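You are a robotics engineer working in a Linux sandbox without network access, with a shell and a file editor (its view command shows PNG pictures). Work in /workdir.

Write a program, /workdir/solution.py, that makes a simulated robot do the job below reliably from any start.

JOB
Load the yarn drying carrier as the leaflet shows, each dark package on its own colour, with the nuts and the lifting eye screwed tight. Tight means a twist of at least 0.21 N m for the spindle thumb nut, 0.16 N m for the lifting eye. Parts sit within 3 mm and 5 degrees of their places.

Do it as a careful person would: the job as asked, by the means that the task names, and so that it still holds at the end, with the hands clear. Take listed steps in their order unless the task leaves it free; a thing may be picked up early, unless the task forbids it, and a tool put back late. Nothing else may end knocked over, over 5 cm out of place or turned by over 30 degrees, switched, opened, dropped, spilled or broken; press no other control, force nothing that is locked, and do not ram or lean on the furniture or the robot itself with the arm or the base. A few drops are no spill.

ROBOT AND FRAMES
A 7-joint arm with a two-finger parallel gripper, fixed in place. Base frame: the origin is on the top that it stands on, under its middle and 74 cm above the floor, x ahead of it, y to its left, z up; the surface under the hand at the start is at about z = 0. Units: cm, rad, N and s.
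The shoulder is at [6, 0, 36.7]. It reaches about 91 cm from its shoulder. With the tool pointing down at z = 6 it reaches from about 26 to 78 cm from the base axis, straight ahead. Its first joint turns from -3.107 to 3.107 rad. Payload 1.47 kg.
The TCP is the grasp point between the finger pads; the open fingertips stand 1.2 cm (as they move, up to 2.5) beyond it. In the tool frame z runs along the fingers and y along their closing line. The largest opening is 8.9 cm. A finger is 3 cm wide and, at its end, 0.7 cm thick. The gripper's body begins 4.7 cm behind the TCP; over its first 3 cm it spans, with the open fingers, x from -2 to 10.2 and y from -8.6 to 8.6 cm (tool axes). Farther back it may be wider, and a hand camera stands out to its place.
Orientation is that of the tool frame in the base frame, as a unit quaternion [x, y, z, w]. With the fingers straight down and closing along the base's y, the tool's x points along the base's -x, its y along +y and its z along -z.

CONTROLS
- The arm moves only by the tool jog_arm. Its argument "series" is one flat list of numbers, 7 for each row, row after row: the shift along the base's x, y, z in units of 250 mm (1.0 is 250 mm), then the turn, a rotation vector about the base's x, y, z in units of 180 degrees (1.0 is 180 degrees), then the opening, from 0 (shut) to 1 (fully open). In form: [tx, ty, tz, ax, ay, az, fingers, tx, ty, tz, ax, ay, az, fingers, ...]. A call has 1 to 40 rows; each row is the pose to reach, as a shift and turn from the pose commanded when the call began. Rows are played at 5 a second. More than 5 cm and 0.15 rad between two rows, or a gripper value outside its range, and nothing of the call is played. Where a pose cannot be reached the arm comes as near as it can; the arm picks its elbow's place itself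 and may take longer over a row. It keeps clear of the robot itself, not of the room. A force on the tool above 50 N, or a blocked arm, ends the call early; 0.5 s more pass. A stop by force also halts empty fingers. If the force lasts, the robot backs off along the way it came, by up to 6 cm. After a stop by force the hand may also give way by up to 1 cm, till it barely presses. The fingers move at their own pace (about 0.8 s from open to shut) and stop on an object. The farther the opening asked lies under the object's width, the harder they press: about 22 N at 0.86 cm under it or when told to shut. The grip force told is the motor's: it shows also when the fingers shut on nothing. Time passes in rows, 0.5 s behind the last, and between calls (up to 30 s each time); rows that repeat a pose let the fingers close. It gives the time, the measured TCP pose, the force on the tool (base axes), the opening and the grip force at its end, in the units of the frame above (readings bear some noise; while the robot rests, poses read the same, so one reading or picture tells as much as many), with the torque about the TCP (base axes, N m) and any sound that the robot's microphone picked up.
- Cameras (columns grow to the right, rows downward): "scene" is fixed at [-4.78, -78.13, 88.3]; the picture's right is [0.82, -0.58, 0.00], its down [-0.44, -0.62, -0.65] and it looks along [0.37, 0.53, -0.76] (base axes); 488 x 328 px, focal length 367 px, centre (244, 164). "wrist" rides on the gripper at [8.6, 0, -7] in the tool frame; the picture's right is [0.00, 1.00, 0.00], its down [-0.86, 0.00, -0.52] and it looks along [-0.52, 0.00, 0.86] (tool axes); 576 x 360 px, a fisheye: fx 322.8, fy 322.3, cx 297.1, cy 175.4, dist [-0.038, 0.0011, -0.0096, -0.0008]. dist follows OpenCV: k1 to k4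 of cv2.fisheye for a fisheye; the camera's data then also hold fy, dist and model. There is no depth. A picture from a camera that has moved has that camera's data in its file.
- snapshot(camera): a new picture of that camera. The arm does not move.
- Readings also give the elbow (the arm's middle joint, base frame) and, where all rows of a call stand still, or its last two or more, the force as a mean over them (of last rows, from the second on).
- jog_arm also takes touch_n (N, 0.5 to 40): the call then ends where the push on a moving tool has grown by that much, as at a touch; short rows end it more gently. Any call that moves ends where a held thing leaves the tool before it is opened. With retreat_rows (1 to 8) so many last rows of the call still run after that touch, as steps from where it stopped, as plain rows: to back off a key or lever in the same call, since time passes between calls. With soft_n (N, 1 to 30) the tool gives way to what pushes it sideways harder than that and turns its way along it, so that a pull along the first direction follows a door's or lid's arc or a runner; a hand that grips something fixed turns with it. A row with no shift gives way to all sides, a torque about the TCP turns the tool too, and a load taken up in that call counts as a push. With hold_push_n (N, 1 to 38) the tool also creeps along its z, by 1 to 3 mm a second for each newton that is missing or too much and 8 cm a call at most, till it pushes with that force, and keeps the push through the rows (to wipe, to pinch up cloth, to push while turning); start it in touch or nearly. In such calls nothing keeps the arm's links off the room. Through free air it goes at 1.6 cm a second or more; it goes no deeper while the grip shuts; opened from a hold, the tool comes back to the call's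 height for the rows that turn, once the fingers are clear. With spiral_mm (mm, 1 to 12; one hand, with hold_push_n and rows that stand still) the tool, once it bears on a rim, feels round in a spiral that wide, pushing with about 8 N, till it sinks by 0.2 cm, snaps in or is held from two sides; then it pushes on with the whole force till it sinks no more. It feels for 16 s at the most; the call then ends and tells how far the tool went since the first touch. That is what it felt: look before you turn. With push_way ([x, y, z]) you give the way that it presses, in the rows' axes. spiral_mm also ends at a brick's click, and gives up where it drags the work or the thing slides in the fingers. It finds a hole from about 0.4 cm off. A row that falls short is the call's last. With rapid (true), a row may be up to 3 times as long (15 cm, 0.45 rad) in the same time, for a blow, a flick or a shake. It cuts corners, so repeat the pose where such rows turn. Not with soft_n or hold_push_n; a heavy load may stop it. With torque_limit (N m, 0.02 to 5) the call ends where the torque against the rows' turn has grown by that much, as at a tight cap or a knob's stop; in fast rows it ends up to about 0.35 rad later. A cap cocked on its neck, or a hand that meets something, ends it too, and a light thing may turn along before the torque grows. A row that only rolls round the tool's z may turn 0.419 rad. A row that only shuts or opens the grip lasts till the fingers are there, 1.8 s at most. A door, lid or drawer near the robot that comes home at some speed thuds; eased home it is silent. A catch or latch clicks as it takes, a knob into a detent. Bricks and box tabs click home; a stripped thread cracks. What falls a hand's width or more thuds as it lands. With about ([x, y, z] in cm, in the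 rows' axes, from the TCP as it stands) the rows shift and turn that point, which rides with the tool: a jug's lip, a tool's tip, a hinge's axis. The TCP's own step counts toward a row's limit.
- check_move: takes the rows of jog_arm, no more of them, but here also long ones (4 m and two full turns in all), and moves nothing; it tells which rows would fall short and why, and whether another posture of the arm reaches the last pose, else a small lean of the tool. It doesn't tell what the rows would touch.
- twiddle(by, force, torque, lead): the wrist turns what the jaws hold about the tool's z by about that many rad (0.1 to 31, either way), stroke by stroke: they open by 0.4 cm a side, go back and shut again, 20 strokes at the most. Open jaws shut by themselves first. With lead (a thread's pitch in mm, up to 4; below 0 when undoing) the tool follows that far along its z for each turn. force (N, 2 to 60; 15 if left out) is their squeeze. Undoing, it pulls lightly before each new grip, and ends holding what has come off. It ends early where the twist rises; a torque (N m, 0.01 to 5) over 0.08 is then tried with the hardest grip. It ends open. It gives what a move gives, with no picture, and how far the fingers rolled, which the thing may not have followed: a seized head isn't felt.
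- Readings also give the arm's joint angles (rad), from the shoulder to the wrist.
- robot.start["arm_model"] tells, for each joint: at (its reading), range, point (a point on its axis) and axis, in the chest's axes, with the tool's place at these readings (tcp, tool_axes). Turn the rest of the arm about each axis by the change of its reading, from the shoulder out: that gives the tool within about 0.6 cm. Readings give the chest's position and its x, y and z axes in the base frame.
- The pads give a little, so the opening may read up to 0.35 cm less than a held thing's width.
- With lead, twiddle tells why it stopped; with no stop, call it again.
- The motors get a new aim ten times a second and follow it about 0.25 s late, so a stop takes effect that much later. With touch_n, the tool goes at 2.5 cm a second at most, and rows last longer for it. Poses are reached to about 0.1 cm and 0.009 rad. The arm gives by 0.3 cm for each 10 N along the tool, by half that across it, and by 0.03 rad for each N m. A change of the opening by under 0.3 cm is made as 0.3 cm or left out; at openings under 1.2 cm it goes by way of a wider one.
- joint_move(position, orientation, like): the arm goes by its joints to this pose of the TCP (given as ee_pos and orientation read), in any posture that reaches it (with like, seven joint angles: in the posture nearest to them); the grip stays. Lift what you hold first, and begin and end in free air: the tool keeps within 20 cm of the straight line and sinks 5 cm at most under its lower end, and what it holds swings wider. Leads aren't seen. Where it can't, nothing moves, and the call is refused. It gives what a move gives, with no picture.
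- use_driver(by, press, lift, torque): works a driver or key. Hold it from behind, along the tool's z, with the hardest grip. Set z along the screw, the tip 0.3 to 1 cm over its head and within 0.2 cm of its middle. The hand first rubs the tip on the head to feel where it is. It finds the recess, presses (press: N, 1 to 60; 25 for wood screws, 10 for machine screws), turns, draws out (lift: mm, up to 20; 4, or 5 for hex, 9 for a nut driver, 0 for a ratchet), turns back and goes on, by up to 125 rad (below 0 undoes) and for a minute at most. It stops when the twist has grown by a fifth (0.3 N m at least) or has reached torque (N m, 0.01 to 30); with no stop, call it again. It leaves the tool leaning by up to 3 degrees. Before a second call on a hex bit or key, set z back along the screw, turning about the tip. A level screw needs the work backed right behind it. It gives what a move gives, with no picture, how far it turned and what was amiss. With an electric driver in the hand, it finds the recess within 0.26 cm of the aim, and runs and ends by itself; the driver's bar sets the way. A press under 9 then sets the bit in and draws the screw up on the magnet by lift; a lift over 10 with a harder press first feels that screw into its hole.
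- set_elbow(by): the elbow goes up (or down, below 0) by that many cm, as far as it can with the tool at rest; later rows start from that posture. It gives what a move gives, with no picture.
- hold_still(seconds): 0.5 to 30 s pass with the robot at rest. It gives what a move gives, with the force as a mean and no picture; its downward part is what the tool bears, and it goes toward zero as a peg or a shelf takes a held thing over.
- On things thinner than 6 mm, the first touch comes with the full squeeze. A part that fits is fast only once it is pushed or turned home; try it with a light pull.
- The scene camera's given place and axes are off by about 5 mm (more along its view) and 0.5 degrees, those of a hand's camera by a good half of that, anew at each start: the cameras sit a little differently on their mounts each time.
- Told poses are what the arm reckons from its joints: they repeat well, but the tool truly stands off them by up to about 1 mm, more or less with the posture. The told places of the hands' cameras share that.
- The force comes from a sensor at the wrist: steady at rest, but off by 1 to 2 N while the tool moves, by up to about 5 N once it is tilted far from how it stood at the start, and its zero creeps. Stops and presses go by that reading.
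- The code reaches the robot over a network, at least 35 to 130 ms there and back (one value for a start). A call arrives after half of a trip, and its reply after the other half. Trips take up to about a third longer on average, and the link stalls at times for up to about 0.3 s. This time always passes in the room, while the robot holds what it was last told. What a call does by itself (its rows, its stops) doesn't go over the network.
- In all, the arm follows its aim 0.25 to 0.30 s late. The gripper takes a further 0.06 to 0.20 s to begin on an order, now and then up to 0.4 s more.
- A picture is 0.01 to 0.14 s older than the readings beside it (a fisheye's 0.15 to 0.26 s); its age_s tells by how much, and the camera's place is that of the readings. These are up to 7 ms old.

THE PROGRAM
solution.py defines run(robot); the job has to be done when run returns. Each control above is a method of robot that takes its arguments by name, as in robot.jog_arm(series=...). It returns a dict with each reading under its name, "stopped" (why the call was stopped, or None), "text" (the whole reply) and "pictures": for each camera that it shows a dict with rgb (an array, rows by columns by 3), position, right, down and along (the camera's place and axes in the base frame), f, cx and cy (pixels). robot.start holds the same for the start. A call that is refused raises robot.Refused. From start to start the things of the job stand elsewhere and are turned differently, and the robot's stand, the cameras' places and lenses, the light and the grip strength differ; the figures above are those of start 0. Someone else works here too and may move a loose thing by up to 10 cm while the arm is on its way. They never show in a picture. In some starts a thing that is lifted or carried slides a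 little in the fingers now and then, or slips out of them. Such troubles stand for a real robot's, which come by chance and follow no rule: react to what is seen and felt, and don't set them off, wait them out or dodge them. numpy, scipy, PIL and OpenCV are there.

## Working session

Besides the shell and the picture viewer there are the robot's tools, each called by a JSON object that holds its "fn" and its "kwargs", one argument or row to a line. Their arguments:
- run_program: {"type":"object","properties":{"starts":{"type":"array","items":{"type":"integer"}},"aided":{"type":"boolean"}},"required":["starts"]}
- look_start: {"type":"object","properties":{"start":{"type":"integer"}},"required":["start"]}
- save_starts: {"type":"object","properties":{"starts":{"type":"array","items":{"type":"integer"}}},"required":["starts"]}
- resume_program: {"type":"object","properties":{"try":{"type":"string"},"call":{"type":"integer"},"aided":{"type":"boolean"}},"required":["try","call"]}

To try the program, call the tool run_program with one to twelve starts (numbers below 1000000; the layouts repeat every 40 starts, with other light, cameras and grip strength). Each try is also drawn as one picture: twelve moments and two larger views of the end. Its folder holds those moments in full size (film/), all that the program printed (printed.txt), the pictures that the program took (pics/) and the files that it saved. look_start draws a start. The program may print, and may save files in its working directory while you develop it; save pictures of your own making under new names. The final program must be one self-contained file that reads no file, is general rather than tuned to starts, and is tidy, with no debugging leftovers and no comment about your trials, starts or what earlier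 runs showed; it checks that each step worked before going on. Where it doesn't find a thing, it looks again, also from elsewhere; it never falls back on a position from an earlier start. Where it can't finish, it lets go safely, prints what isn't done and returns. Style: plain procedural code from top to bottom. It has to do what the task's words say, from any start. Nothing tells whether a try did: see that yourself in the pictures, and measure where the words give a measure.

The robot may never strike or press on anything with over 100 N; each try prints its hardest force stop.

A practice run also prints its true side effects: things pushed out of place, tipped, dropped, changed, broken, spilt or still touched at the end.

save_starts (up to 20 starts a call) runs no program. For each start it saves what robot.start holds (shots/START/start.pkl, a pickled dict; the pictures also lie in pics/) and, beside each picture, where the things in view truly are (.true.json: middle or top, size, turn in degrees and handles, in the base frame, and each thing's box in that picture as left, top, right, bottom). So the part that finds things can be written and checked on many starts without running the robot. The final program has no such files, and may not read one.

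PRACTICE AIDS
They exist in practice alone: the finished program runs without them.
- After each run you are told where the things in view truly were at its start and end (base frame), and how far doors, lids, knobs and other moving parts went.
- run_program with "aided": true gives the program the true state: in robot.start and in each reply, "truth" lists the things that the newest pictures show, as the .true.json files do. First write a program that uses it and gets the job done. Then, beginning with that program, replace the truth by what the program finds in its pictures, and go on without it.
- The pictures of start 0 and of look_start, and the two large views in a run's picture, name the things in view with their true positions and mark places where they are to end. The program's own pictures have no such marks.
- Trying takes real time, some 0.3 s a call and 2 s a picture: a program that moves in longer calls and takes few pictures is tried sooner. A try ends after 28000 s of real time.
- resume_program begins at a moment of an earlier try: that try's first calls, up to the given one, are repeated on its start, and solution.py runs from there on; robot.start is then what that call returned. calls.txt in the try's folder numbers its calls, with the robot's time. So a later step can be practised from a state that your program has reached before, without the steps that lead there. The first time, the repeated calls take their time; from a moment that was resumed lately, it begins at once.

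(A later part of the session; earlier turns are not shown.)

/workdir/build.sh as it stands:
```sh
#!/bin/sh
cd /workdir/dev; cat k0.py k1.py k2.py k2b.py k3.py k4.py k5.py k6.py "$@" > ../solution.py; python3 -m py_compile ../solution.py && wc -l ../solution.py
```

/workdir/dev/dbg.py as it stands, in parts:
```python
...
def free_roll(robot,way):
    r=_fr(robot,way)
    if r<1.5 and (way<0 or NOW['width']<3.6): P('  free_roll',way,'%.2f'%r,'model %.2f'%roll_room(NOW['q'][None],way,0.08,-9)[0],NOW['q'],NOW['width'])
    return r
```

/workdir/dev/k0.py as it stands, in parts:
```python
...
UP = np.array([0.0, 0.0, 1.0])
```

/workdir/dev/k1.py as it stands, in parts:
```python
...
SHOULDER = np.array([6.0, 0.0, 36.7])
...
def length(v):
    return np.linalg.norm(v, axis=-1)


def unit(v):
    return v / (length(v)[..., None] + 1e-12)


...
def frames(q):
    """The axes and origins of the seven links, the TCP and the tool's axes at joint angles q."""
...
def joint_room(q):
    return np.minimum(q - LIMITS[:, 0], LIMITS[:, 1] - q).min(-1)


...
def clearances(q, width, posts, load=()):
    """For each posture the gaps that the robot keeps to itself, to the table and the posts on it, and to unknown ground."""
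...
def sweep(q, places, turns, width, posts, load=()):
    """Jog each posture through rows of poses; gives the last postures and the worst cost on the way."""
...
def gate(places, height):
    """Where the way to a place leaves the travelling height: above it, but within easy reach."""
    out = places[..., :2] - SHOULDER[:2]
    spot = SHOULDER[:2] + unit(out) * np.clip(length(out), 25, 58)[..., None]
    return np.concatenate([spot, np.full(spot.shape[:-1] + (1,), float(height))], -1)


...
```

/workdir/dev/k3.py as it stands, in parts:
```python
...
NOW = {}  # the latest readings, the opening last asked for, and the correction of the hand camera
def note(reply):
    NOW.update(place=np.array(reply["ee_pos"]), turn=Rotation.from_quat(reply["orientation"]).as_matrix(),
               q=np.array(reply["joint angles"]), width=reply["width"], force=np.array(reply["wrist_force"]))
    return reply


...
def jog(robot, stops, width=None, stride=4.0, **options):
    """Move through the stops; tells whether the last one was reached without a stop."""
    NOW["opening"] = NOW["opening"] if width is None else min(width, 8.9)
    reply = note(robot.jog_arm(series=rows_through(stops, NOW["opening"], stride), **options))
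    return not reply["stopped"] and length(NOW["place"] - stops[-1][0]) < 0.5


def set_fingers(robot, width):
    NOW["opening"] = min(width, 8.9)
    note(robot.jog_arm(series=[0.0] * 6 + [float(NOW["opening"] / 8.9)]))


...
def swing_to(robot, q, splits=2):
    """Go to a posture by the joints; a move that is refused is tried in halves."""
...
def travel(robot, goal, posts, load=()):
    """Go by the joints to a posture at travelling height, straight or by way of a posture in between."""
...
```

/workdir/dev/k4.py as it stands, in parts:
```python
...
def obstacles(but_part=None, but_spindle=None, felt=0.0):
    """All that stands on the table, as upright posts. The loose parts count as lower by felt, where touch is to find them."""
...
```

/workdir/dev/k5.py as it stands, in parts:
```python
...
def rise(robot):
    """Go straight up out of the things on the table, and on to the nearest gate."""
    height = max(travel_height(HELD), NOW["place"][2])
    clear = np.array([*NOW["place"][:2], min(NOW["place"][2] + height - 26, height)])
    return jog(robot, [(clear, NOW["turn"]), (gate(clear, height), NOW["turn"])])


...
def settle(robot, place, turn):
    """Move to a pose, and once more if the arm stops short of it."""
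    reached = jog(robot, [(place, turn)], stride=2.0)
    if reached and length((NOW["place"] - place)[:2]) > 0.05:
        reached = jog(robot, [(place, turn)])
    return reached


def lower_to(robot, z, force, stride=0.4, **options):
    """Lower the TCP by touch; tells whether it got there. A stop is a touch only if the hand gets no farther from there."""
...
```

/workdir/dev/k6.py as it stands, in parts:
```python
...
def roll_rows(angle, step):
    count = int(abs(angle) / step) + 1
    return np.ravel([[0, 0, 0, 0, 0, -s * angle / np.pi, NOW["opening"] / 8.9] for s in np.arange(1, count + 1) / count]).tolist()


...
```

```bash
cd /workdir; for s in 77 82 86; do echo "== $s"; grep -E "^ ?> do_step|^  < .*False|left the tool" runs/033_start$s/trace.txt | cut -c1-130; done; ls -la --time-style=full-iso runs/033_start*/printed.txt | awk '{print $7,$9}'
```

```text
== 77
 > do_step 0 package green t=86
 > do_step 1 package blue t=153
 > do_step 2 package red t=195
 > do_step 0 spacer spacer t=235
 > do_step 1 spacer spacer t=268
 > do_step 2 spacer spacer t=309
 > do_step 0 package yellow t=348
 > do_step 1 package white t=384
 > do_step 2 package pink t=423
 > do_step 0 plate plate t=465
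 > do_step 1 plate plate t=502
    #299 jog_arm  p [30.48 10.21 34.06] w 2.24 F [0.4, -0.4, -0.4] T [0.06, 0.06, 0.01] q7 1.7 STOP row 4: the held thing left the
  < slip_on  = False
 > do_step 2 plate plate t=751
 > do_step 0 nut nut t=788
 > do_step 1 nut nut t=955
 > do_step 2 nut nut t=1125
 > do_step 3 eye eye t=1336
== 82
 > do_step 0 package green t=85
 > do_step 1 package blue t=163
 > do_step 2 package red t=206
 > do_step 0 spacer spacer t=244
 > do_step 1 spacer spacer t=290
 > do_step 2 spacer spacer t=329
 > do_step 0 package yellow t=368
 > do_step 1 package white t=409
 > do_step 2 package pink t=449
 > do_step 0 plate plate t=490
 > do_step 1 plate plate t=528
   #319 jog_arm  p [ 27.24 -33.57  20.72] w 1.33 F [-0.5, -0.1, 0.1] T [0.02, -0.08, 0.01] q7 0.6 STOP row 5: the held thing left 
  < take  = False
 > do_step 2 plate plate t=675
 > do_step 0 nut nut t=716
   #422 jog_arm  p [21.75 -5.65  7.05] w 0.0 F [-0.5, -0.3, 0.2] T [0.05, -0.06, -0.01] q7 0.1 STOP row 1: the held thing left the
  < take  = False
   #473 jog_arm touch_=15 p [ 22.62 -11.86   6.26] w 0.0 F [0.0, 0.0, 0.6] T [0.0, -0.02, -0.01] q7 2.9 STOP row 6: the held thing
  < take  = False
  < screw_on  = False
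  < free_hand  = False
  < put_down  = False
== 86
 > do_step 0 package green t=86
 > do_step 1 package blue t=158
 > do_step 2 package red t=200
 > do_step 0 spacer spacer t=241
 > do_step 1 spacer spacer t=291
 > do_step 2 spacer spacer t=333
  < take  = False
 > do_step 0 package yellow t=493
 > do_step 1 package white t=539
 > do_step 2 package pink t=580
 > do_step 0 plate plate t=616
 > do_step 1 plate plate t=662
 > do_step 2 plate plate t=703
 > do_step 0 nut nut t=735
 > do_step 1 nut nut t=913
  < screw_on  = False
  < on_after_all  = False
  < screw_on  = False
  < on_after_all  = False
  < screw_on  = False
  < on_after_all  = False
  < take  = False
 > do_step 2 nut nut t=3033
  < screw_on  = False
 > do_step 3 eye eye t=3314
00:42:54.524266462 runs/033_start74/printed.txt
00:42:44.804266898 runs/033_start75/printed.txt
00:40:19.740273413 runs/033_start77/printed.txt
00:38:25.748278532 runs/033_start78/printed.txt
00:43:31.644264795 runs/033_start79/printed.txt
00:41:02.528271491 runs/033_start81/printed.txt
00:18:02.864333451 runs/033_start82/printed.txt
00:33:51.628290843 runs/033_start83/printed.txt
00:42:47.860266761 runs/033_start84/printed.txt
02:29:41.139978748 runs/033_start86/printed.txt
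00:33:52.376290809 runs/033_start88/printed.txt
00:35:44.860285757 runs/033_start90/printed.txt
```

```bash
cd /workdir; awk '/> do_step 1 plate/{f=1} /> do_step 2 plate/{f=0} f' runs/033_start77/trace.txt | grep -v "REFUSED" | grep -vE "^ +snap" | cut -c1-330 | head -50;  awk '/> do_step 1 nut/{f=1} /> do_step 2 nut/{f=0} f' runs/033_start77/trace.txt | grep -v "REFUSED\|free_roll" | cut -c1-170 | head -50
```

```text
 > do_step 1 plate plate t=502
  > take {plate [29.96  0.08  0.5 ]} t=502
   way 63 rank 0 cost 2.3 z[ 0.  0. -1.] x[-0. -1. -0.] q[-0.02  0.34  0.05  2.98  0.1  -0.18  1.5 ]
     fit recheck ([29.9   0.05  1.1 ], z[-0.  0.  1.], 0.64)
     fit recheck ([29.92  0.15  1.1 ], z[-0.02 -0.09  1.  ], 0.64)
   < recheck { } {plate [29.96  0.08  0.5 ]} = True
   #295 jog_arm touch_=5 p [29.95  0.03  2.77] w 6.6 F [0.6, -0.6, 0.2] T [0.09, 0.07, 0.0] q7 1.6   
   < reach_down 5.24 0.25 = True
   < shut_on {plate [29.9   0.05  0.5 ]} = True
   #297 jog_arm touch_=15 p [29.91  0.06  5.81] w 5.04 F [1.0, -0.6, -1.3] T [0.1, 0.14, 0.0] q7 1.6   
  < take  = True
  > slip_on 1 t=518
   > hover 1 15.95 0.00 t=518
    #299 jog_arm  p [30.48 10.21 34.06] w 2.24 F [0.4, -0.4, -0.4] T [0.06, 0.06, 0.01] q7 1.7 STOP row 4: the held thing left the tool; the commande {'heard': 'thud'} 
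    way 136 rank 0 cost 0.5 z[-0.  0. -1.] x[ 0.26 -0.97 -0.  ] q[ 0.6  -0.46 -0.02  2.94 -0.01  0.65  1.9 ]
   < hover  = False
  < slip_on  = False
  > free_hand  t=524
  < free_hand  = True
  > survey  t=527
   < find_carrier  = True
   < eye_in  = {eye [27.36 45.27  0.37]}
   < eye_in  = {eye [27.36 45.27  0.45]}
   < eye_in  = {eye [27.37 45.29  0.39]}
   < eye_in  = {eye [27.37 45.29  0.39]}
  < survey  = True
    found [24.76 20.38 -0.  ] missing ['plate'] spots [array([ 8., 38.]), array([ 4., 45.]), array([21., 44.]), array([-2., 38.]), array([ 8., 52.]), array([-2., 52.])] [('plate', array([ 26.7, -15.5,   0.5])), ('nut', array([20.5, -8.1,  0.5])), ('nut', array([ 20.5, -16.3,   0.5])), ('nut', array([ 42.5, -15.6,   0.5])), ('eye
  > on_after_all 1 plate plate t=718
   > seen_from_above 1 plate t=718
    < aim { } 1 = [28.17 14.74  0.  ]
      fit shows_on ([28.24 14.74 16.11], z[ 0. -0.  1.], 0.58)
    < shows_on { } 1 plate 0.00 = True
   < seen_from_above  = True
  < on_after_all  = True
 < do_step  = True
 > do_step 1 nut nut t=955
  > take {nut [ 20.5  -16.31   0.5 ]} t=955
   way 47 rank 0 cost 3.4 z[-0.05  0.19 -0.98] x[ 0.25 -0.95 -0.2 ] q[-1.31  0.29  0.3   2.91 -0.2   0.14  0.5 ]
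   snap 77 [ 20.64 -16.58  11.27]
     fit recheck ([ 20.41 -16.36   1.35], z[ 0. -0.  1.], 0.91)
   < recheck { } {nut [ 20.5  -16.31   0.5 ]} = True
   #549 jog_arm touch_=5 p [ 20.55 -16.77   3.36] w 4.4 F [0.3, -1.3, 0.1] T [0.2, 0.06, -0.01] q7 0.6   
   < reach_down 3.10 0.60 = True
   < shut_on {nut [ 20.41 -16.36   0.5 ]} = True
   #551 jog_arm touch_=15 p [ 20.55 -16.68   6.32] w 3.12 F [0.4, -0.6, -0.1] T [0.11, 0.07, 0.01] q7 0.4   
  < take  = True
  > screw_on 1 t=976
   > hover 1 17.00 t=976
    way 151 rank 0 cost 0.6 z[ 0.   -0.2  -0.98] x[-0.    0.98 -0.2 ] q[ 0.29 -0.41  0.45  2.8   0.02  0.85 -0.9 ]
    snap 78 [28.18 11.74 23.21]
    < measure_held { } = True
      held [0.14 0.   2.89] [-0.2  -0.   -0.98] -> [-0.03  0.07  2.89] [-0.2   0.   -0.98]
    < aim { } 1 = [28.16 14.72 -0.  ]
   < hover  = True
   #562 jog_arm touch_=3,soft_n=1.5 p [28.12 15.35 21.01] w 3.12 F [-0.2, -1.0, 1.1] T [0.28, 0.05, 0.0] q7 -0.9 STOP row 6: the force on the tool changed by as much a  
   #563 jog_arm touch_=3,soft_n=1.5 p [28.13 15.36 21.  ] w 3.12 F [-0.4, -1.7, 1.2] T [0.37, 0.0, 0.01] q7 -0.9 STOP row 2: the force on the tool changed by as much a  
   #564 jog_arm spiral=3,hold_p=4 p [28.09 15.44 20.57] w 3.12 F [0.7, -1.2, 1.5] T [0.31, 0.07, -0.03] q7 -0.9 STOP row 5: it sank and bears again, or is held from two s
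   < feel_in 1 3 = True
   > tighten 1 t=999
    > come_over 1 19.80 4.40 3.90 t=1001
     way 130 rank 0 cost 0.4 z[ 0. -0. -1.] x[-0.5   0.87 -0.  ] q[ 0.6  -0.5  -0.01  2.91 -0.01  0.73 -1.5 ]
     #571 jog_arm touch_=8 p [28.21 14.85 19.76] w 4.44 F [0.3, -1.4, 0.3] T [0.22, 0.06, 0.0] q7 -1.5   
    < come_over  = True
    > run_down nut t=1008
     #575 jog_arm torque=0.12,soft_n=2,hold_p=4 p [28.14 14.98 19.68] w 3.04 F [3.6, -1.8, 3.6] T [0.23, -0.01, 0.03] q7 2.2   
     #583 jog_arm torque=0.12,soft_n=2 p [28.1  14.93 19.72] w 3.04 F [1.2, -1.1, 0.6] T [0.21, 0.04, 0.03] q7 2.2   
     #591 jog_arm torque=0.12,soft_n=2 p [28.1  14.94 19.72] w 3.12 F [3.7, -1.1, 0.8] T [0.2, 0.17, 0.03] q7 2.3   
     #599 jog_arm torque=0.12,soft_n=2 p [28.12 14.96 19.75] w 3.08 F [4.0, 0.2, 0.7] T [0.23, 0.05, 0.02] q7 2.3   
     #607 jog_arm torque=0.12,soft_n=2 p [28.1  14.91 19.75] w 2.99 F [0.9, -0.8, 0.5] T [0.22, -0.03, -0.02] q7 2.3   
     #615 jog_arm torque=0.12,soft_n=2 p [28.11 14.9  19.73] w 3.12 F [1.0, -1.5, 0.5] T [0.22, 0.01, 0.03] q7 2.3   
     #623 jog_arm torque=0.12,soft_n=2 p [28.09 14.91 19.63] w 3.08 F [1.3, -1.3, 0.4] T [0.23, 0.04, 0.04] q7 2.3   
     #631 jog_arm torque=0.12,soft_n=2 p [28.11 14.95 19.76] w 2.99 F [4.9, -0.9, 0.3] T [0.23, 0.09, 0.03] q7 2.3   
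     #639 jog_arm torque=0.12,soft_n=2 p [28.1  14.97 19.78] w 3.04 F [-0.8, -0.4, 0.5] T [0.26, 0.02, -0.01] q7 2.0 STOP row 17: the torque grew by the amount asked; the
     #647 jog_arm torque=0.28 p [28.07 14.87 19.8 ] w 2.99 F [0.1, -0.9, 0.6] T [0.23, 0.03, -0.25] q7 -1.4 STOP row 10: the torque grew by the amount asked; the   
     #654 jog_arm torque=0.28 p [28.07 14.9  19.79] w 2.99 F [-0.3, -1.7, 1.3] T [0.18, 0.03, -0.17] q7 -0.7 STOP row 5: the torque grew by the amount asked; the c  
    < run_down  = True
    > seated 1 nut t=1121
     snap 79 [25.49 12.63 25.83]
       fit shows_on ([28.27 14.82 17.37], z[0. 0. 1.], 0.94)
     < shows_on { } 1 nut = True
    < seated  = True
   < tighten  = True
  < screw_on  = True
 < do_step  = True
```

```bash
cd /workdir; awk '/> do_step 0 nut/{f=1} f' runs/033_start82/trace.txt | grep -vE "^ +snap|find_carrier|eye_in" | cut -c1-230 | head -70
```

```text
 > do_step 0 nut nut t=716
  > take {nut [20.5  -4.82  0.5 ]} t=716
   way 60 rank 0 cost 5.5 z[-0.28  0.28 -0.92] x[ 0.65 -0.65 -0.39] q[-0.29  0.26 -0.07  2.93  0.52  0.37 -0.1 ]
     fit recheck ([20.49 -4.91  1.35], z[-0.  0.  1.], 0.87)
   < recheck { } {nut [20.5  -4.82  0.5 ]} = True
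   #419 jog_arm touch_=5 p [21.02 -5.42  3.36] w 4.39 F [-0.1, 0.0, 0.3] T [-0.01, -0.03, 0.01] q7 -0.1   
   < reach_down 3.10 0.60 = True
   < shut_on {nut [20.49 -4.91  0.5 ]} = True
   #421 jog_arm touch_=15 p [20.91 -5.36  6.39] w 3.08 F [0.0, -0.2, 0.0] T [0.04, 0.01, -0.01] q7 0.0   
   #422 jog_arm  p [21.75 -5.65  7.05] w 0.0 F [-0.5, -0.3, 0.2] T [0.05, -0.06, -0.01] q7 0.1 STOP row 1: the held thing left the tool; the commande  
  < take  = False
  > free_hand  t=732
  < free_hand  = True
  > survey  t=736
  < survey  = True
    found [26.62 13.19 -0.  ] missing [] spots [array([ 9., 40.]), array([10., 28.]), array([ 7., 48.]), array([34., -9.]), array([-0., 44.]), array([ 27., -33.])] [('nut', array([20.4, -4.8,  0.5])), ('nut', array([ 22.5, -12.1, 
  > take {nut [ 22.47 -12.06   0.5 ]} t=815
   way 69 rank 0 cost 5.6 z[-0.14 -0.14 -0.98] x[-0.69 -0.69  0.2 ] q[ 0.24  0.38 -0.78  3.01 -0.65 -0.12  2.5 ]
     fit recheck ([ 22.41 -12.08   1.35], z[-0. -0.  1.], 0.95)
   < recheck { } {nut [ 22.47 -12.06   0.5 ]} = True
   #471 jog_arm touch_=5 p [ 22.63 -11.83   3.26] w 4.39 F [-0.1, 0.1, 0.8] T [-0.02, -0.03, 0.01] q7 2.9   
   < reach_down 3.10 0.60 = True
   < shut_on {nut [ 22.41 -12.08   0.5 ]} = True
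   #473 jog_arm touch_=15 p [ 22.62 -11.86   6.26] w 0.0 F [0.0, 0.0, 0.6] T [0.0, -0.02, -0.01] q7 2.9 STOP row 6: the held thing left the tool; the commande  
  < take  = False
  > free_hand  t=853
  < free_hand  = True
  > survey  t=857
  < survey  = True
    found [26.6 13.2 -0. ] missing [] spots [array([ 9., 40.]), array([10., 30.]), array([ 7., 48.]), array([ 0., 42.]), array([34., -8.]), array([ 27., -33.])] [('nut', array([20.5, -4.9,  0.5])), ('nut', array([ 22.4, -11.9,   0
  > take {nut [ 20.48 -21.13   0.5 ]} t=934
   way 48 rank 0 cost 2.6 z[ 0.  0. -1.] x[-0.26 -0.97 -0.  ] q[-0.93  0.34 -0.19  2.9  -0.58 -0.12  1.3 ]
     fit recheck ([ 20.44 -21.15   1.35], z[-0. -0.  1.], 0.95)
   < recheck { } {nut [ 20.48 -21.13   0.5 ]} = True
   #522 jog_arm touch_=5 p [ 20.39 -21.12   3.08] w 4.39 F [0.0, 0.4, 0.5] T [-0.07, 0.0, 0.02] q7 1.9   
   < reach_down 3.10 0.60 = True
   < shut_on {nut [ 20.44 -21.15   0.5 ]} = True
   #524 jog_arm touch_=15 p [ 20.42 -21.08   6.1 ] w 3.12 F [0.0, 0.3, 0.0] T [-0.05, 0.01, 0.01] q7 1.5   
  < take  = True
  > screw_on 0 t=972
   > hover 0 17.00 t=972
    way 135 None
   < hover  = False
  < screw_on  = False
  > free_hand  t=972
   > put_down  t=974
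    way 119 None
   < put_down  = False
  < free_hand  = False
 < do_step  = False
 > free_hand  t=974
  > put_down  t=978
   way 119 None
  < put_down  = False
 < free_hand  = False
 #528 jog_arm touch_=3 p [ 20.5  -21.15   3.04] w 3.12 F [0.0, 0.6, 0.4] T [-0.1, 0.01, 0.01] q7 1.7 STOP row 23: the force on the tool changed by as much   
 #529 jog_arm touch_=3 p [ 20.5  -21.12   2.94] w 3.12 F [0.4, 0.8, 1.5] T [-0.09, 0.06, 0.01] q7 1.7 STOP row 1: the force on the tool changed by as much a  
```

```bash
cd /workdir; sed -n 505,530p runs/033_start82/calls.txt | tr '\n' ';'; echo; awk '/> do_step 1 nut/{f=1} /> do_step 2 nut/{f=0} f' runs/033_start86/trace.txt | grep -vE "^ +snap|find_carrier|eye_in|free_roll|REFUSED" | cut -c1-150 | head -75
```

```text
505 921.3 s hold_still;506 921.4 s snapshot;507 926.7 s joint_move;508 927.8 s hold_still;509 928.1 s snapshot;510 933.2 s joint_move;511 934.3 s hold_still;512 934.4 s snapshot;513 954.0 s joint_move;514 956.4 s joint_move;515 956.5 s check_move;516 958.3 s jog_arm;517 959.4 s hold_still;518 959.5 s snapshot;519 960.7 s jog_arm;520 961.7 s jog_arm;521 962.5 s jog_arm;522 964.9 s jog_arm;523 966.6 s jog_arm;524 968.7 s jog_arm;525 971.5 s jog_arm;526 974.2 s jog_arm;527 977.9 s jog_arm;528 993.8 s jog_arm;529 994.8 s jog_arm;530 996.1 s jog_arm;
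 > do_step 1 nut nut t=913
  > take {nut [ 20.49 -26.18   0.5 ]} t=913
   way 71 rank 0 cost 1.3 z[-0. -0. -1.] x[ 0.  1. -0.] q[-1.16  0.37 -0.01  2.78 -0.44 -0.01 -2.3 ]
     fit recheck ([ 20.48 -26.26   1.35], z[-0.  0.  1.], 0.72)
   < recheck { } {nut [ 20.49 -26.18   0.5 ]} = True
   #575 jog_arm touch_=5 p [ 20.5  -26.32   3.12] w 4.37 F [0.8, -0.2, 0.9] T [0.05, 0.11, 0.0] q7 -2.2   
   < reach_down 3.10 0.60 = True
   < shut_on {nut [ 20.48 -26.26   0.5 ]} = True
   #577 jog_arm touch_=15 p [ 20.47 -26.33   6.11] w 2.96 F [0.6, -0.4, 0.4] T [0.08, 0.07, -0.01] q7 -2.3   
  < take  = True
  > screw_on 1 t=931
   > hover 1 17.00 t=931
    way 162 rank 0 cost 1.0 z[ 0. -0. -1.] x[-0.  1. -0.] q[ 0.06 -0.6   0.04  2.98  0.03  0.76 -1.5 ]
    < measure_held { } = True
      held [ 0.06 -0.    2.62] [-0.  0. -1.] -> [0.01 0.   2.62] [-0.  0. -1.]
    < aim { } 1 = [30.51  2.26  0.  ]
   < hover  = True
   #588 jog_arm touch_=3,soft_n=1.5 p [30.55  2.18 20.72] w 2.96 F [0.2, -0.7, 1.6] T [0.02, 0.1, 0.0] q7 -1.5 STOP row 7: the force on the tool chang
   #589 jog_arm touch_=3,soft_n=1.5 p [30.55  2.17 20.72] w 2.96 F [0.6, -0.6, 1.6] T [0.03, 0.12, 0.0] q7 -1.5 STOP row 2: the force on the tool chan
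   #590 jog_arm spiral=3,hold_p=4 p [30.44  2.06 20.28] w 2.96 F [0.9, -0.5, 1.9] T [0.1, 0.06, 0.0] q7 -1.5 STOP row 5: it sank and bears again, or i
   < feel_in 1 3 = True
   > tighten 1 t=953
    > come_over 1 19.80 4.40 3.90 t=954
     way 165 rank 0 cost 0.7 z[ 0. -0. -1.] x[-0.26  0.97 -0.  ] q[ 0.15 -0.61 -0.07  2.98 -0.06  0.77 -1.7 ]
     #598 jog_arm touch_=8 p [30.54  2.27 19.78] w 4.37 F [0.8, -0.1, 0.9] T [0.03, 0.11, 0.01] q7 -1.7   
    < come_over  = True
    > run_down nut t=961
     #602 jog_arm torque=0.12,soft_n=2,hold_p=4 p [30.41  2.16 19.65] w 3.12 F [0.9, -0.4, 1.3] T [0.07, 0.1, -0.01] q7 1.1 STOP row 15: the arm was b
     #606 jog_arm torque=0.12,soft_n=2 p [30.41  2.16 19.65] w 3.12 F [1.0, 0.1, 0.6] T [0.04, 0.12, -0.01] q7 1.1 STOP row 2: the arm was blocked (ar
     #610 jog_arm torque=0.12,soft_n=2 p [30.41  2.16 19.65] w 3.12 F [0.9, 0.0, 0.8] T [0.03, 0.12, -0.01] q7 1.1 STOP row 1: the arm was blocked (ar
     #614 jog_arm torque=0.12,soft_n=2 p [30.41  2.16 19.65] w 3.12 F [0.9, -0.1, 0.8] T [0.03, 0.11, -0.01] q7 1.1 STOP row 1: the arm was blocked (a
     #618 jog_arm torque=0.12,soft_n=2 p [30.41  2.16 19.65] w 3.12 F [0.9, -0.1, 0.6] T [0.05, 0.12, -0.01] q7 1.1 STOP row 1: the arm was blocked (a
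     #622 jog_arm torque=0.12,soft_n=2 p [30.41  2.16 19.65] w 3.12 F [0.8, -0.2, 0.9] T [0.06, 0.11, -0.01] q7 1.1 STOP row 1: the arm was blocked (a
     #626 jog_arm torque=0.12,soft_n=2 p [30.41  2.16 19.65] w 3.12 F [0.9, -0.1, 0.6] T [0.04, 0.11, -0.01] q7 1.1 STOP row 1: the arm was blocked (a
     #630 jog_arm torque=0.12,soft_n=2 p [30.41  2.16 19.65] w 3.12 F [0.8, -0.1, 0.6] T [0.03, 0.1, -0.01] q7 1.1 STOP row 1: the arm was blocked (ar
     #634 jog_arm torque=0.12,soft_n=2 p [30.41  2.16 19.65] w 3.12 F [0.9, -0.1, 0.8] T [0.05, 0.1, -0.01] q7 1.1 STOP row 1: the arm was blocked (ar
     #638 jog_arm torque=0.12,soft_n=2 p [30.41  2.16 19.65] w 3.12 F [0.8, -0.1, 0.7] T [0.03, 0.1, -0.01] q7 1.1 STOP row 1: the arm was blocked (ar
     #642 jog_arm torque=0.12,soft_n=2 p [30.41  2.16 19.65] w 3.12 F [0.8, 0.0, 0.7] T [0.03, 0.11, -0.01] q7 1.1 STOP row 1: the arm was blocked (ar
     #646 jog_arm torque=0.12,soft_n=2 p [30.41  2.16 19.65] w 3.12 F [0.9, -0.1, 0.7] T [0.04, 0.12, -0.01] q7 1.1 STOP row 1: the arm was blocked (a
     #650 jog_arm torque=0.12,soft_n=2 p [30.41  2.16 19.65] w 3.12 F [1.0, -0.2, 0.7] T [0.04, 0.13, -0.01] q7 1.1 STOP row 1: the arm was blocked (a
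     #654 jog_arm torque=0.12,soft_n=2 p [30.41  2.16 19.65] w 3.12 F [0.9, -0.1, 0.7] T [0.03, 0.12, -0.01] q7 1.1 STOP row 1: the arm was blocked (a
     #658 jog_arm torque=0.12,soft_n=2 p [30.41  2.16 19.65] w 3.12 F [1.0, -0.2, 0.6] T [0.04, 0.13, -0.01] q7 1.1 STOP row 1: the arm was blocked (a
     #662 jog_arm torque=0.12,soft_n=2 p [30.41  2.16 19.65] w 3.12 F [1.0, -0.1, 0.8] T [0.04, 0.13, -0.02] q7 1.1 STOP row 1: the arm was blocked (a
     #666 jog_arm torque=0.12,soft_n=2 p [30.41  2.16 19.65] w 3.12 F [0.9, -0.1, 0.5] T [0.03, 0.11, -0.01] q7 1.1 STOP row 1: the arm was blocked (a
     #670 jog_arm torque=0.12,soft_n=2 p [30.41  2.16 19.65] w 3.12 F [0.9, -0.2, 0.7] T [0.04, 0.13, -0.01] q7 1.1 STOP row 1: the arm was blocked (a
     #674 jog_arm torque=0.12,soft_n=2 p [30.41  2.16 19.65] w 3.12 F [0.9, -0.3, 0.7] T [0.06, 0.12, -0.01] q7 1.1 STOP row 1: the arm was blocked (a
     #678 jog_arm torque=0.12,soft_n=2 p [30.41  2.16 19.65] w 3.12 F [1.1, -0.3, 0.6] T [0.05, 0.14, -0.01] q7 1.1 STOP row 1: the arm was blocked (a
     #682 jog_arm torque=0.12,soft_n=2 p [30.41  2.16 19.65] w 3.12 F [0.9, -0.3, 0.6] T [0.05, 0.12, -0.01] q7 1.1 STOP row 1: the arm was blocked (a
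     #686 jog_arm torque=0.12,soft_n=2 p [30.41  2.16 19.65] w 3.12 F [0.9, -0.2, 0.6] T [0.06, 0.13, -0.01] q7 1.1 STOP row 1: the arm was blocked (a
     #690 jog_arm torque=0.12,soft_n=2 p [30.41  2.16 19.65] w 3.12 F [1.0, -0.2, 0.6] T [0.05, 0.13, -0.02] q7 1.1 STOP row 1: the arm was blocked (a
     #694 jog_arm torque=0.12,soft_n=2 p [30.41  2.16 19.65] w 3.12 F [0.9, -0.2, 0.7] T [0.04, 0.12, -0.02] q7 1.1 STOP row 1: the arm was blocked (a
     #698 jog_arm torque=0.12,soft_n=2 p [30.41  2.16 19.65] w 3.12 F [0.8, -0.3, 0.6] T [0.06, 0.11, -0.01] q7 1.1 STOP row 1: the arm was blocked (a
     #702 jog_arm torque=0.12,soft_n=2 p [30.41  2.16 19.65] w 3.12 F [1.0, 0.0, 0.7] T [0.04, 0.13, -0.02] q7 1.1 STOP row 1: the arm was blocked (ar
     #706 jog_arm torque=0.12,soft_n=2 p [30.41  2.16 19.65] w 3.12 F [0.6, -0.2, 0.6] T [0.04, 0.07, -0.03] q7 1.1 STOP row 1: the arm was blocked (a
     #710 jog_arm torque=0.12,soft_n=2 p [30.41  2.16 19.65] w 3.12 F [0.5, 0.0, 1.0] T [0.03, 0.06, -0.03] q7 1.1 STOP row 1: the arm was blocked (ar
     #714 jog_arm torque=0.12,soft_n=2 p [30.41  2.16 19.65] w 3.12 F [0.6, -0.1, 0.6] T [0.03, 0.07, -0.03] q7 1.1 STOP row 1: the arm was blocked (a
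     #718 jog_arm torque=0.12,soft_n=2 p [30.41  2.16 19.65] w 3.12 F [0.6, -0.2, 0.8] T [0.05, 0.08, -0.02] q7 1.1 STOP row 1: the arm was blocked (a
     #722 jog_arm torque=0.12,soft_n=2 p [30.41  2.16 19.65] w 3.12 F [0.6, -0.2, 0.8] T [0.05, 0.06, -0.03] q7 1.1 STOP row 1: the arm was blocked (a
     #726 jog_arm torque=0.12,soft_n=2 p [30.41  2.16 19.65] w 3.12 F [0.4, -0.2, 0.9] T [0.03, 0.06, -0.02] q7 1.1 STOP row 1: the arm was blocked (a
     #730 jog_arm torque=0.12,soft_n=2 p [30.41  2.16 19.65] w 3.12 F [0.5, -0.1, 0.7] T [0.05, 0.07, -0.02] q7 1.1 STOP row 1: the arm was blocked (a
     #734 jog_arm torque=0.12,soft_n=2 p [30.41  2.16 19.65] w 3.12 F [0.5, -0.3, 0.9] T [0.06, 0.06, -0.02] q7 1.1 STOP row 1: the arm was blocked (a
     #738 jog_arm torque=0.12,soft_n=2 p [30.41  2.16 19.65] w 3.12 F [0.7, -0.1, 0.9] T [0.05, 0.09, -0.02] q7 1.1 STOP row 1: the arm was blocked (a
     #742 jog_arm torque=0.12,soft_n=2 p [30.41  2.16 19.65] w 3.12 F [0.6, -0.1, 0.9] T [0.04, 0.07, -0.02] q7 1.1 STOP row 1: the arm was blocked (a
     #746 jog_arm torque=0.12,soft_n=2 p [30.41  2.16 19.65] w 3.12 F [0.6, -0.2, 0.9] T [0.05, 0.08, -0.02] q7 1.1 STOP row 1: the arm was blocked (a
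     #750 jog_arm torque=0.12,soft_n=2 p [30.41  2.16 19.65] w 3.12 F [0.7, -0.1, 0.8] T [0.04, 0.08, -0.02] q7 1.1 STOP row 1: the arm was blocked (a
     #754 jog_arm torque=0.12,soft_n=2 p [30.41  2.16 19.65] w 3.12 F [0.6, -0.1, 0.9] T [0.04, 0.08, -0.03] q7 1.1 STOP row 1: the arm was blocked (a
     #758 jog_arm torque=0.12,soft_n=2 p [30.41  2.16 19.65] w 3.12 F [0.6, -0.3, 0.7] T [0.04, 0.07, -0.03] q7 1.1 STOP row 1: the arm was blocked (a
    < run_down  = False
    > seated 1 nut t=1026
       fit shows_on ([30.45  2.27 17.4 ], z[-0. -0.  1.], 0.68)
     < shows_on { } 1 nut = True
    < seated  = True
    > seen_from_above 1 nut 0.80 t=1030
     < aim { } 1 = [30.56  2.41  0.  ]
       fit shows_on ([30.56  2.28 17.48], z[ 0. -0.  1.], 0.68)
```

```bash
cd /workdir; awk '/> do_step 1 nut/{f=1} /> do_step 2 nut/{f=0} f' runs/033_start86/trace.txt | grep -vE "^ +snap|find_carrier|eye_in|free_roll|REFUSED|row 1: the arm was blocked|fit shows|aim|shows_on|seated|come_over|seen_from" | cut -c1-175 | tail -n +28 | head -64; grep -l "arm was blocked" runs/03*/trace.txt | xargs grep -c "arm was blocked"; cat runs/033_start86/printed.txt | head
```

```text
     way 163 rank 0 cost 0.7 z[ 0. -0. -1.] x[-0.26  0.97 -0.  ] q[ 0.15 -0.6  -0.07  2.98 -0.05  0.77 -1.7 ]
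     #773 jog_arm touch_=8 p [30.6   2.29 19.75] w 4.41 F [0.5, -0.2, 0.6] T [0.04, 0.07, 0.0] q7 -1.7   
    > run_down nut t=1044
     #777 jog_arm torque=0.12,soft_n=2,hold_p=4 p [30.42  2.15 19.62] w 3.12 F [0.3, 0.0, 1.4] T [0.02, 0.1, -0.02] q7 0.9 STOP row 14: the arm was blocked (arm near the robot
     #781 jog_arm torque=0.12,soft_n=2 p [30.42  2.14 19.61] w 3.12 F [0.6, -0.5, 0.6] T [0.06, 0.07, -0.03] q7 1.2 STOP row 3: the arm was blocked (arm near the robot's   
     #785 jog_arm torque=0.12,soft_n=2 p [30.42  2.14 19.61] w 3.12 F [0.6, -0.1, 0.7] T [0.03, 0.07, -0.02] q7 1.2 STOP row 2: the arm was blocked (arm near the robot's   
     #789 jog_arm torque=0.12,soft_n=2 p [30.41  2.14 19.61] w 3.12 F [0.8, -0.1, 0.4] T [0.07, 0.11, -0.01] q7 1.2 STOP row 2: the arm was blocked (arm near the robot's   
     #801 jog_arm torque=0.12,soft_n=2 p [30.41  2.14 19.61] w 3.12 F [1.0, -0.2, 0.6] T [0.06, 0.14, -0.01] q7 1.2 STOP row 2: the arm was blocked (arm near the robot's   
    < run_down  = False
     way 165 rank 0 cost 0.8 z[ 0. -0. -1.] x[-0.26  0.97 -0.  ] q[ 0.15 -0.61 -0.07  2.98 -0.05  0.77 -1.7 ]
     #948 jog_arm touch_=8 p [30.57  2.27 19.77] w 4.41 F [0.7, -0.3, 0.8] T [0.05, 0.1, -0.01] q7 -1.7   
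    > run_down nut t=1128
     #952 jog_arm torque=0.12,soft_n=2,hold_p=4 p [30.4   2.14 19.66] w 3.04 F [0.4, -0.2, 1.5] T [0.05, 0.12, 0.0] q7 0.9 STOP row 14: the arm was blocked (arm near the robot
     #956 jog_arm torque=0.12,soft_n=2 p [30.39  2.13 19.65] w 3.04 F [0.7, -0.3, 0.6] T [0.03, 0.07, -0.01] q7 1.1 STOP row 3: the arm was blocked (arm near the robot's   
     #960 jog_arm torque=0.12,soft_n=2 p [30.39  2.13 19.65] w 3.04 F [0.6, -0.4, 0.7] T [0.07, 0.09, -0.01] q7 1.1 STOP row 2: the arm was blocked (arm near the robot's   
     #964 jog_arm torque=0.12,soft_n=2 p [30.39  2.13 19.65] w 3.04 F [0.4, -0.2, 0.9] T [0.07, 0.08, -0.01] q7 1.2 STOP row 2: the arm was blocked (arm near the robot's   
     #1088 jog_arm torque=0.12,soft_n=2 p [30.39  2.13 19.65] w 3.04 F [0.7, -0.2, 0.8] T [0.07, 0.11, -0.02] q7 1.2 STOP row 2: the arm was blocked (arm near the robot's   
    < run_down  = False
   < tighten  = False
  < screw_on  = False
  > free_hand  t=1206
  < free_hand  = True
  > survey  t=1208
  < survey  = True
    found [27.03  7.75 -0.  ] missing ['nut'] spots [array([ 9., 35.]), array([ 9., 44.]), array([ 34., -14.]), array([ 1., 40.]), array([ 25., -38.]), array([35., 30.])] [('n
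  > on_after_all 1 nut nut t=1380
   > tighten 1 t=1405
     way 167 rank 0 cost 0.7 z[ 0. -0. -1.] x[-0.26  0.97 -0.  ] q[ 0.15 -0.6  -0.06  2.98 -0.05  0.77 -1.7 ]
     #1213 jog_arm touch_=8 p [30.63  2.43 19.77] w 4.41 F [0.5, -0.2, 0.6] T [0.03, 0.08, -0.01] q7 -1.7   
    > run_down nut t=1413
     #1217 jog_arm torque=0.12,soft_n=2,hold_p=4 p [30.43  2.02 19.62] w 2.96 F [0.8, 0.0, 0.8] T [0.02, 0.08, -0.03] q7 1.1 STOP row 15: the arm was blocked (arm near the rob
     #1337 jog_arm torque=0.12,soft_n=2 p [30.41  2.01 19.61] w 2.96 F [0.7, -0.5, 0.4] T [0.1, 0.05, -0.01] q7 1.2 STOP row 2: the arm was blocked (arm near the robot's   
    < run_down  = False
     way 168 rank 0 cost 0.7 z[ 0. -0. -1.] x[-0.26  0.97 -0.  ] q[ 0.15 -0.6  -0.06  2.98 -0.05  0.77 -1.7 ]
     #1388 jog_arm touch_=8 p [30.61  2.34 19.85] w 4.37 F [0.7, -0.9, 0.3] T [0.14, 0.11, 0.0] q7 -1.7   
    > run_down nut t=1496
     #1392 jog_arm torque=0.12,soft_n=2,hold_p=4 p [30.43  2.1  19.72] w 3.04 F [0.5, -0.4, 0.9] T [0.1, 0.14, -0.02] q7 1.1 STOP row 15: the arm was blocked (arm near the rob
    < run_down  = False
     way 166 rank 0 cost 0.7 z[ 0. -0. -1.] x[-0.26  0.97 -0.  ] q[ 0.15 -0.6  -0.06  2.98 -0.05  0.77 -1.7 ]
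     #1562 jog_arm touch_=8 p [30.6   2.38 19.81] w 4.41 F [0.4, -0.6, 0.4] T [0.09, 0.05, -0.01] q7 -1.7   
    > run_down nut t=1579
     #1566 jog_arm torque=0.12,soft_n=2,hold_p=4 p [30.41  2.06 19.65] w 3.08 F [0.6, -0.8, 0.5] T [0.12, 0.03, -0.02] q7 1.0 STOP row 14: the arm was blocked (arm near the ro
     #1570 jog_arm torque=0.12,soft_n=2 p [30.41  2.06 19.65] w 3.08 F [0.2, -0.5, 0.4] T [0.09, 0.05, -0.01] q7 1.1 STOP row 2: the arm was blocked (arm near the robot's   
     #1574 jog_arm torque=0.12,soft_n=2 p [30.41  2.06 19.65] w 3.08 F [0.5, -0.5, 0.4] T [0.09, 0.06, -0.01] q7 1.1 STOP row 2: the arm was blocked (arm near the robot's   
    < run_down  = False
   < tighten  = False
  < on_after_all  = False
  tumbled nut []
  > take {nut [ 20.52 -18.08   0.5 ]} t=1653
   way 42 rank 0 cost 3.9 z[ 0.    0.2  -0.98] x[0.   0.98 0.2 ] q[-1.3   0.3   0.31  2.88  0.13  0.14 -2.7 ]
     fit recheck ([ 20.44 -18.06   1.35], z[-0.  0.  1.], 0.74)
   < recheck { } {nut [ 20.52 -18.08   0.5 ]} = True
   #1739 jog_arm touch_=5 p [ 20.44 -18.43   3.35] w 4.37 F [-0.1, -1.0, 0.7] T [0.13, -0.03, 0.0] q7 -2.8   
   < reach_down 3.10 0.60 = True
   < shut_on {nut [ 20.44 -18.06   0.5 ]} = True
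   #1741 jog_arm touch_=15 p [ 20.45 -18.4    6.27] w 3.0 F [0.1, -0.9, 0.3] T [0.11, 0.01, -0.02] q7 -2.8   
  < take  = True
  > screw_on 1 t=1691
   > hover 1 17.00 t=1691
    way 141 rank 20 cost 1.3 z[-0.2   0.   -0.98] x[-0.98  0.    0.2 ] q[-2.27  0.55  2.31  2.78 -0.43  1.01 -2.7 ]
    < measure_held { } = True
      held [-0.25  0.    2.84] [ 0.2  -0.   -0.98] -> [-0.32  0.16  2.84] [ 0.2  -0.   -0.98]
   < hover  = True
   #1756 jog_arm touch_=3,soft_n=1.5 p [30.63  2.27 21.79] w 3.0 F [-0.1, -1.0, 1.5] T [0.14, -0.02, -0.03] q7 -2.6 STOP row 2: the force on the tool changed by as much a  
runs/031_start59/trace.txt:4
runs/031_start69/trace.txt:2
runs/031_start70/trace.txt:1
runs/033_start79/trace.txt:39
runs/033_start86/trace.txt:442
The carrier is loaded, and the nuts and the eye are tight.
stacks [5, 5, 5, 1] t 3531 cpu 647
```

```bash
cd /workdir; grep "arm was blocked" runs/033_start79/trace.txt | head -3 | cut -c1-200; grep -B3 -m1 "arm was blocked" runs/033_start79/trace.txt | cut -c1-160; cat > dev/e10.py <<'E'


def run(robot):
    np.set_printoptions(precision=2,suppress=True,linewidth=200)
    note(robot.start); NOW['opening']=8.9; rise(robot)
    def st(n): print(n,NOW['place'],NOW['q'],'own %.1f room %.1f unk %.1f'%tuple(c[0] for c in clearances(NOW['q'][None],NOW['width'],obstacles())),'jr %.2f'%joint_room(NOW['q']))
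    q=np.array([-0.93,0.34,-0.19,2.9,-0.58,-0.12,1.3]); _,_,p,R=frames(q)
    out=(p-SHOULDER)*[1,1,0]; over=p+8*UP+unit(out)*max(22-length(out),0); top=gate(over,34)
    way=[a+s*(b-a) for a,b in((p,over),(over,top)) for s in np.linspace(0,1,9)[1:]]
    high,_=sweep(q[None],[w[None] for w in way],[R[None]]*len(way),4.4,obstacles()); print(high)
    print(travel(robot,high[0],obstacles())); st('gate')
    jog(robot,[(over,R)],4.4); st('over'); jog(robot,[(p+5*UP,R)],stride=2.5); settle(robot,p+3*UP,R); lower_to(robot,p[2]+1.5,5); st('down')
    jog(robot,[(NOW['place']+1.5*UP,R)],stride=.5,touch_n=15); st('lift'); jog(robot,[(over,R),(top,R)]); st('gate')
    q=np.array([0.15,-0.61,-0.07,2.98,-0.06,0.77,-1.7]); _,_,p,R=frames(q); top=gate(p,34)
    way=[p+s*(top-p) for s in np.linspace(0,1,9)[1:]]
    high,_=sweep(q[None],[w[None] for w in way],[R[None]]*len(way),4.4,obstacles())
    print(swing_to(robot,high[0])); jog(robot,[(p+5*UP,R)]); lower_to(robot,p[2],8); st('on')
    set_fingers(robot,3.0)
    for opt in (dict(torque_limit=0.12,soft_n=2),dict(torque_limit=0.12),{}):
        f=free_roll(robot,1); print('free',f)
        r=note(robot.jog_arm(series=roll_rows(f,0.25),**opt)); print(r['stopped']); st('rolled')
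        print(robot.check_move(series=roll_rows(1.5,0.3))['text'][:300])
        b=free_roll(robot,-1); r=note(robot.jog_arm(series=roll_rows(-b,0.4))); print(b,r['stopped']); st('back')
E
./build.sh e10.py
```

```text
     #537 jog_arm torque=0.12,soft_n=2 p [29.78  8.84 19.71] w 3.13 F [-0.2, 0.4, 0.1] T [0.02, -0.01, -0.03] q7 1.2 STOP row 1: the arm was blocked (arm near the robot's   
     #541 jog_arm torque=0.12,soft_n=2 p [29.78  8.84 19.71] w 3.13 F [-0.4, 0.0, 0.1] T [0.0, -0.05, -0.04] q7 1.2 STOP row 1: the arm was blocked (arm near the robot's   
     #545 jog_arm torque=0.12,soft_n=2 p [29.78  8.84 19.71] w 3.13 F [-0.3, 0.1, 0.0] T [0.0, -0.03, -0.03] q7 1.2 STOP row 1: the arm was blocked (arm near the robot's   
    < come_over  = True
    > run_down nut t=804
     #533 jog_arm torque=0.12,soft_n=2,hold_p=4 p [29.78  8.84 19.71] w 3.13 F [-0.8, 0.5, 5.0] T [0.0, 0.08, 0.02] q7 1.2   
     #537 jog_arm torque=0.12,soft_n=2 p [29.78  8.84 19.71] w 3.13 F [-0.2, 0.4, 0.1] T [0.02, -0.01, -0.03] q7 1.2 STOP row 1: the arm was blocked (arm near t
1659 ../solution.py
```

{"fn": "run_program", "kwargs": {
  "starts": [86],
  "aided": true
}}

```text
start 86: the program crashed; ended at 5 s after 5 calls; force stops 0; side effects: none; picture: runs/034_start86/film.png
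truly, at the start (base frame, cm): drying carrier middle [26.9, 7.8, 9.2], turned -87.0 degrees; red yarn package middle [49.8, 39.9, 2.9], turned 72.0 degrees; pink yarn package middle [19.8, 39.4, 3.4], turned 157.0 degrees; package spacer middle [38.3, -14.2, 1.1], turned 163.0 degrees; top plate middle [26.9, -15.2, 1.1], turned 36.0 degrees; green yarn package middle [20.5, 28.0, 3.4], turned -90.0 degrees; yellow yarn package middle [30.0, 28.0, 3.4], turned -90.0 degrees; package spacer middle [34.2, -40.0, 0.6], turned -24.0 degrees; top plate middle [26.8, -24.0, 1.1], turned -159.0 degrees; blue yarn package middle [30.0, 44.0, 3.4], turned -90.0 degrees; white yarn package middle [39.5, 44.0, 3.4], turned -90.0 degrees; package spacer middle [39.5, -26.2, 1.1], turned -90.0 degrees; top plate middle [26.2, -35.4, 0.6], turned 15.0 degrees; spindle thumb nut middle [20.5, -9.8, 1.4], turned -90.0 degrees; spindle thumb nut middle [20.5, -18.0, 1.4], turned -90.0 degrees; spindle thumb nut middle [20.5, -26.2, 1.4], turned -90.0 degrees
truly, at the end (base frame, cm): drying carrier middle [26.9, 7.8, 9.2], turned -87.0 degrees; red yarn package middle [49.8, 39.9, 2.9], turned 72.0 degrees; pink yarn package middle [19.8, 39.4, 3.4], turned 157.0 degrees; package spacer middle [38.3, -14.2, 1.1], turned 163.0 degrees; top plate middle [26.9, -15.2, 1.1], turned 36.0 degrees; green yarn package middle [20.5, 28.0, 3.4], turned -90.0 degrees; yellow yarn package middle [30.0, 28.0, 3.4], turned -90.0 degrees; package spacer middle [34.2, -40.0, 0.6], turned -24.0 degrees; top plate middle [26.8, -24.0, 1.1], turned -159.0 degrees; blue yarn package middle [30.0, 44.0, 3.4], turned -90.0 degrees; white yarn package middle [39.5, 44.0, 3.4], turned -90.0 degrees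; package spacer middle [39.5, -26.2, 1.1], turned -90.0 degrees; top plate middle [26.2, -35.4, 0.6], turned 15.0 degrees; spindle thumb nut middle [20.5, -9.8, 1.4], turned -90.0 degrees; spindle thumb nut middle [20.5, -18.0, 1.4], turned -90.0 degrees; spindle thumb nut middle [20.5, -26.2, 1.4], turned -90.0 degrees
[[-1.47 -0.85  0.39  2.64  0.31  1.32  0.55]]
False
gate [46.2   2.6  33.97] [ 1.29 -0.54 -1.06  2.23 -0.49  1.24 -2.66] own 5.3 room 28.9 unk 92.7 jr 0.39
over [33.16 -9.53 22.42] [ 1.27 -2.02 -1.1   2.66 -1.37  2.18 -3.06] own 5.1 room 15.0 unk 92.7 jr -0.01
Traceback (most recent call last):
  File "solution.py", line 1648, in run
    jog(robot,[(over,R)],4.4); st('over'); jog(robot,[(p+5*UP,R)],stride=2.5); settle(robot,p+3*UP,R); lower_to(robot,p[2]+1.5,5); st('down')
                                                                                                       ~~~~~~~~^^^^^^^^^^^^^^^^^^
  File "solution.py", line 1089, in lower_to
    if jog(robot, [(np.array([*before[:2], z]), turn)], stride=stride, touch_n=force, **options):
       ~~~^^^^^^^^^^^^^^^^^^^^^^^^^^^^^^^^^^^^^^^^^^^^^^^^^^^^^^^^^^^^^^^^^^^^^^^^^^^^^^^^^^^^^^
  File "solution.py", line 702, in jog
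    reply = note(robot.jog_arm(series=rows_through(stops, NOW["opening"], stride), **options))
                 ~~~~~~~~~~~~~^^^^^^^^^^^^^^^^^^^^^^^^^^^^^^^^^^^^^^^^^^^^^^^^^^^^^^^^^^^^^^^
Refused: series must be a list of 7 to 280 entries
```

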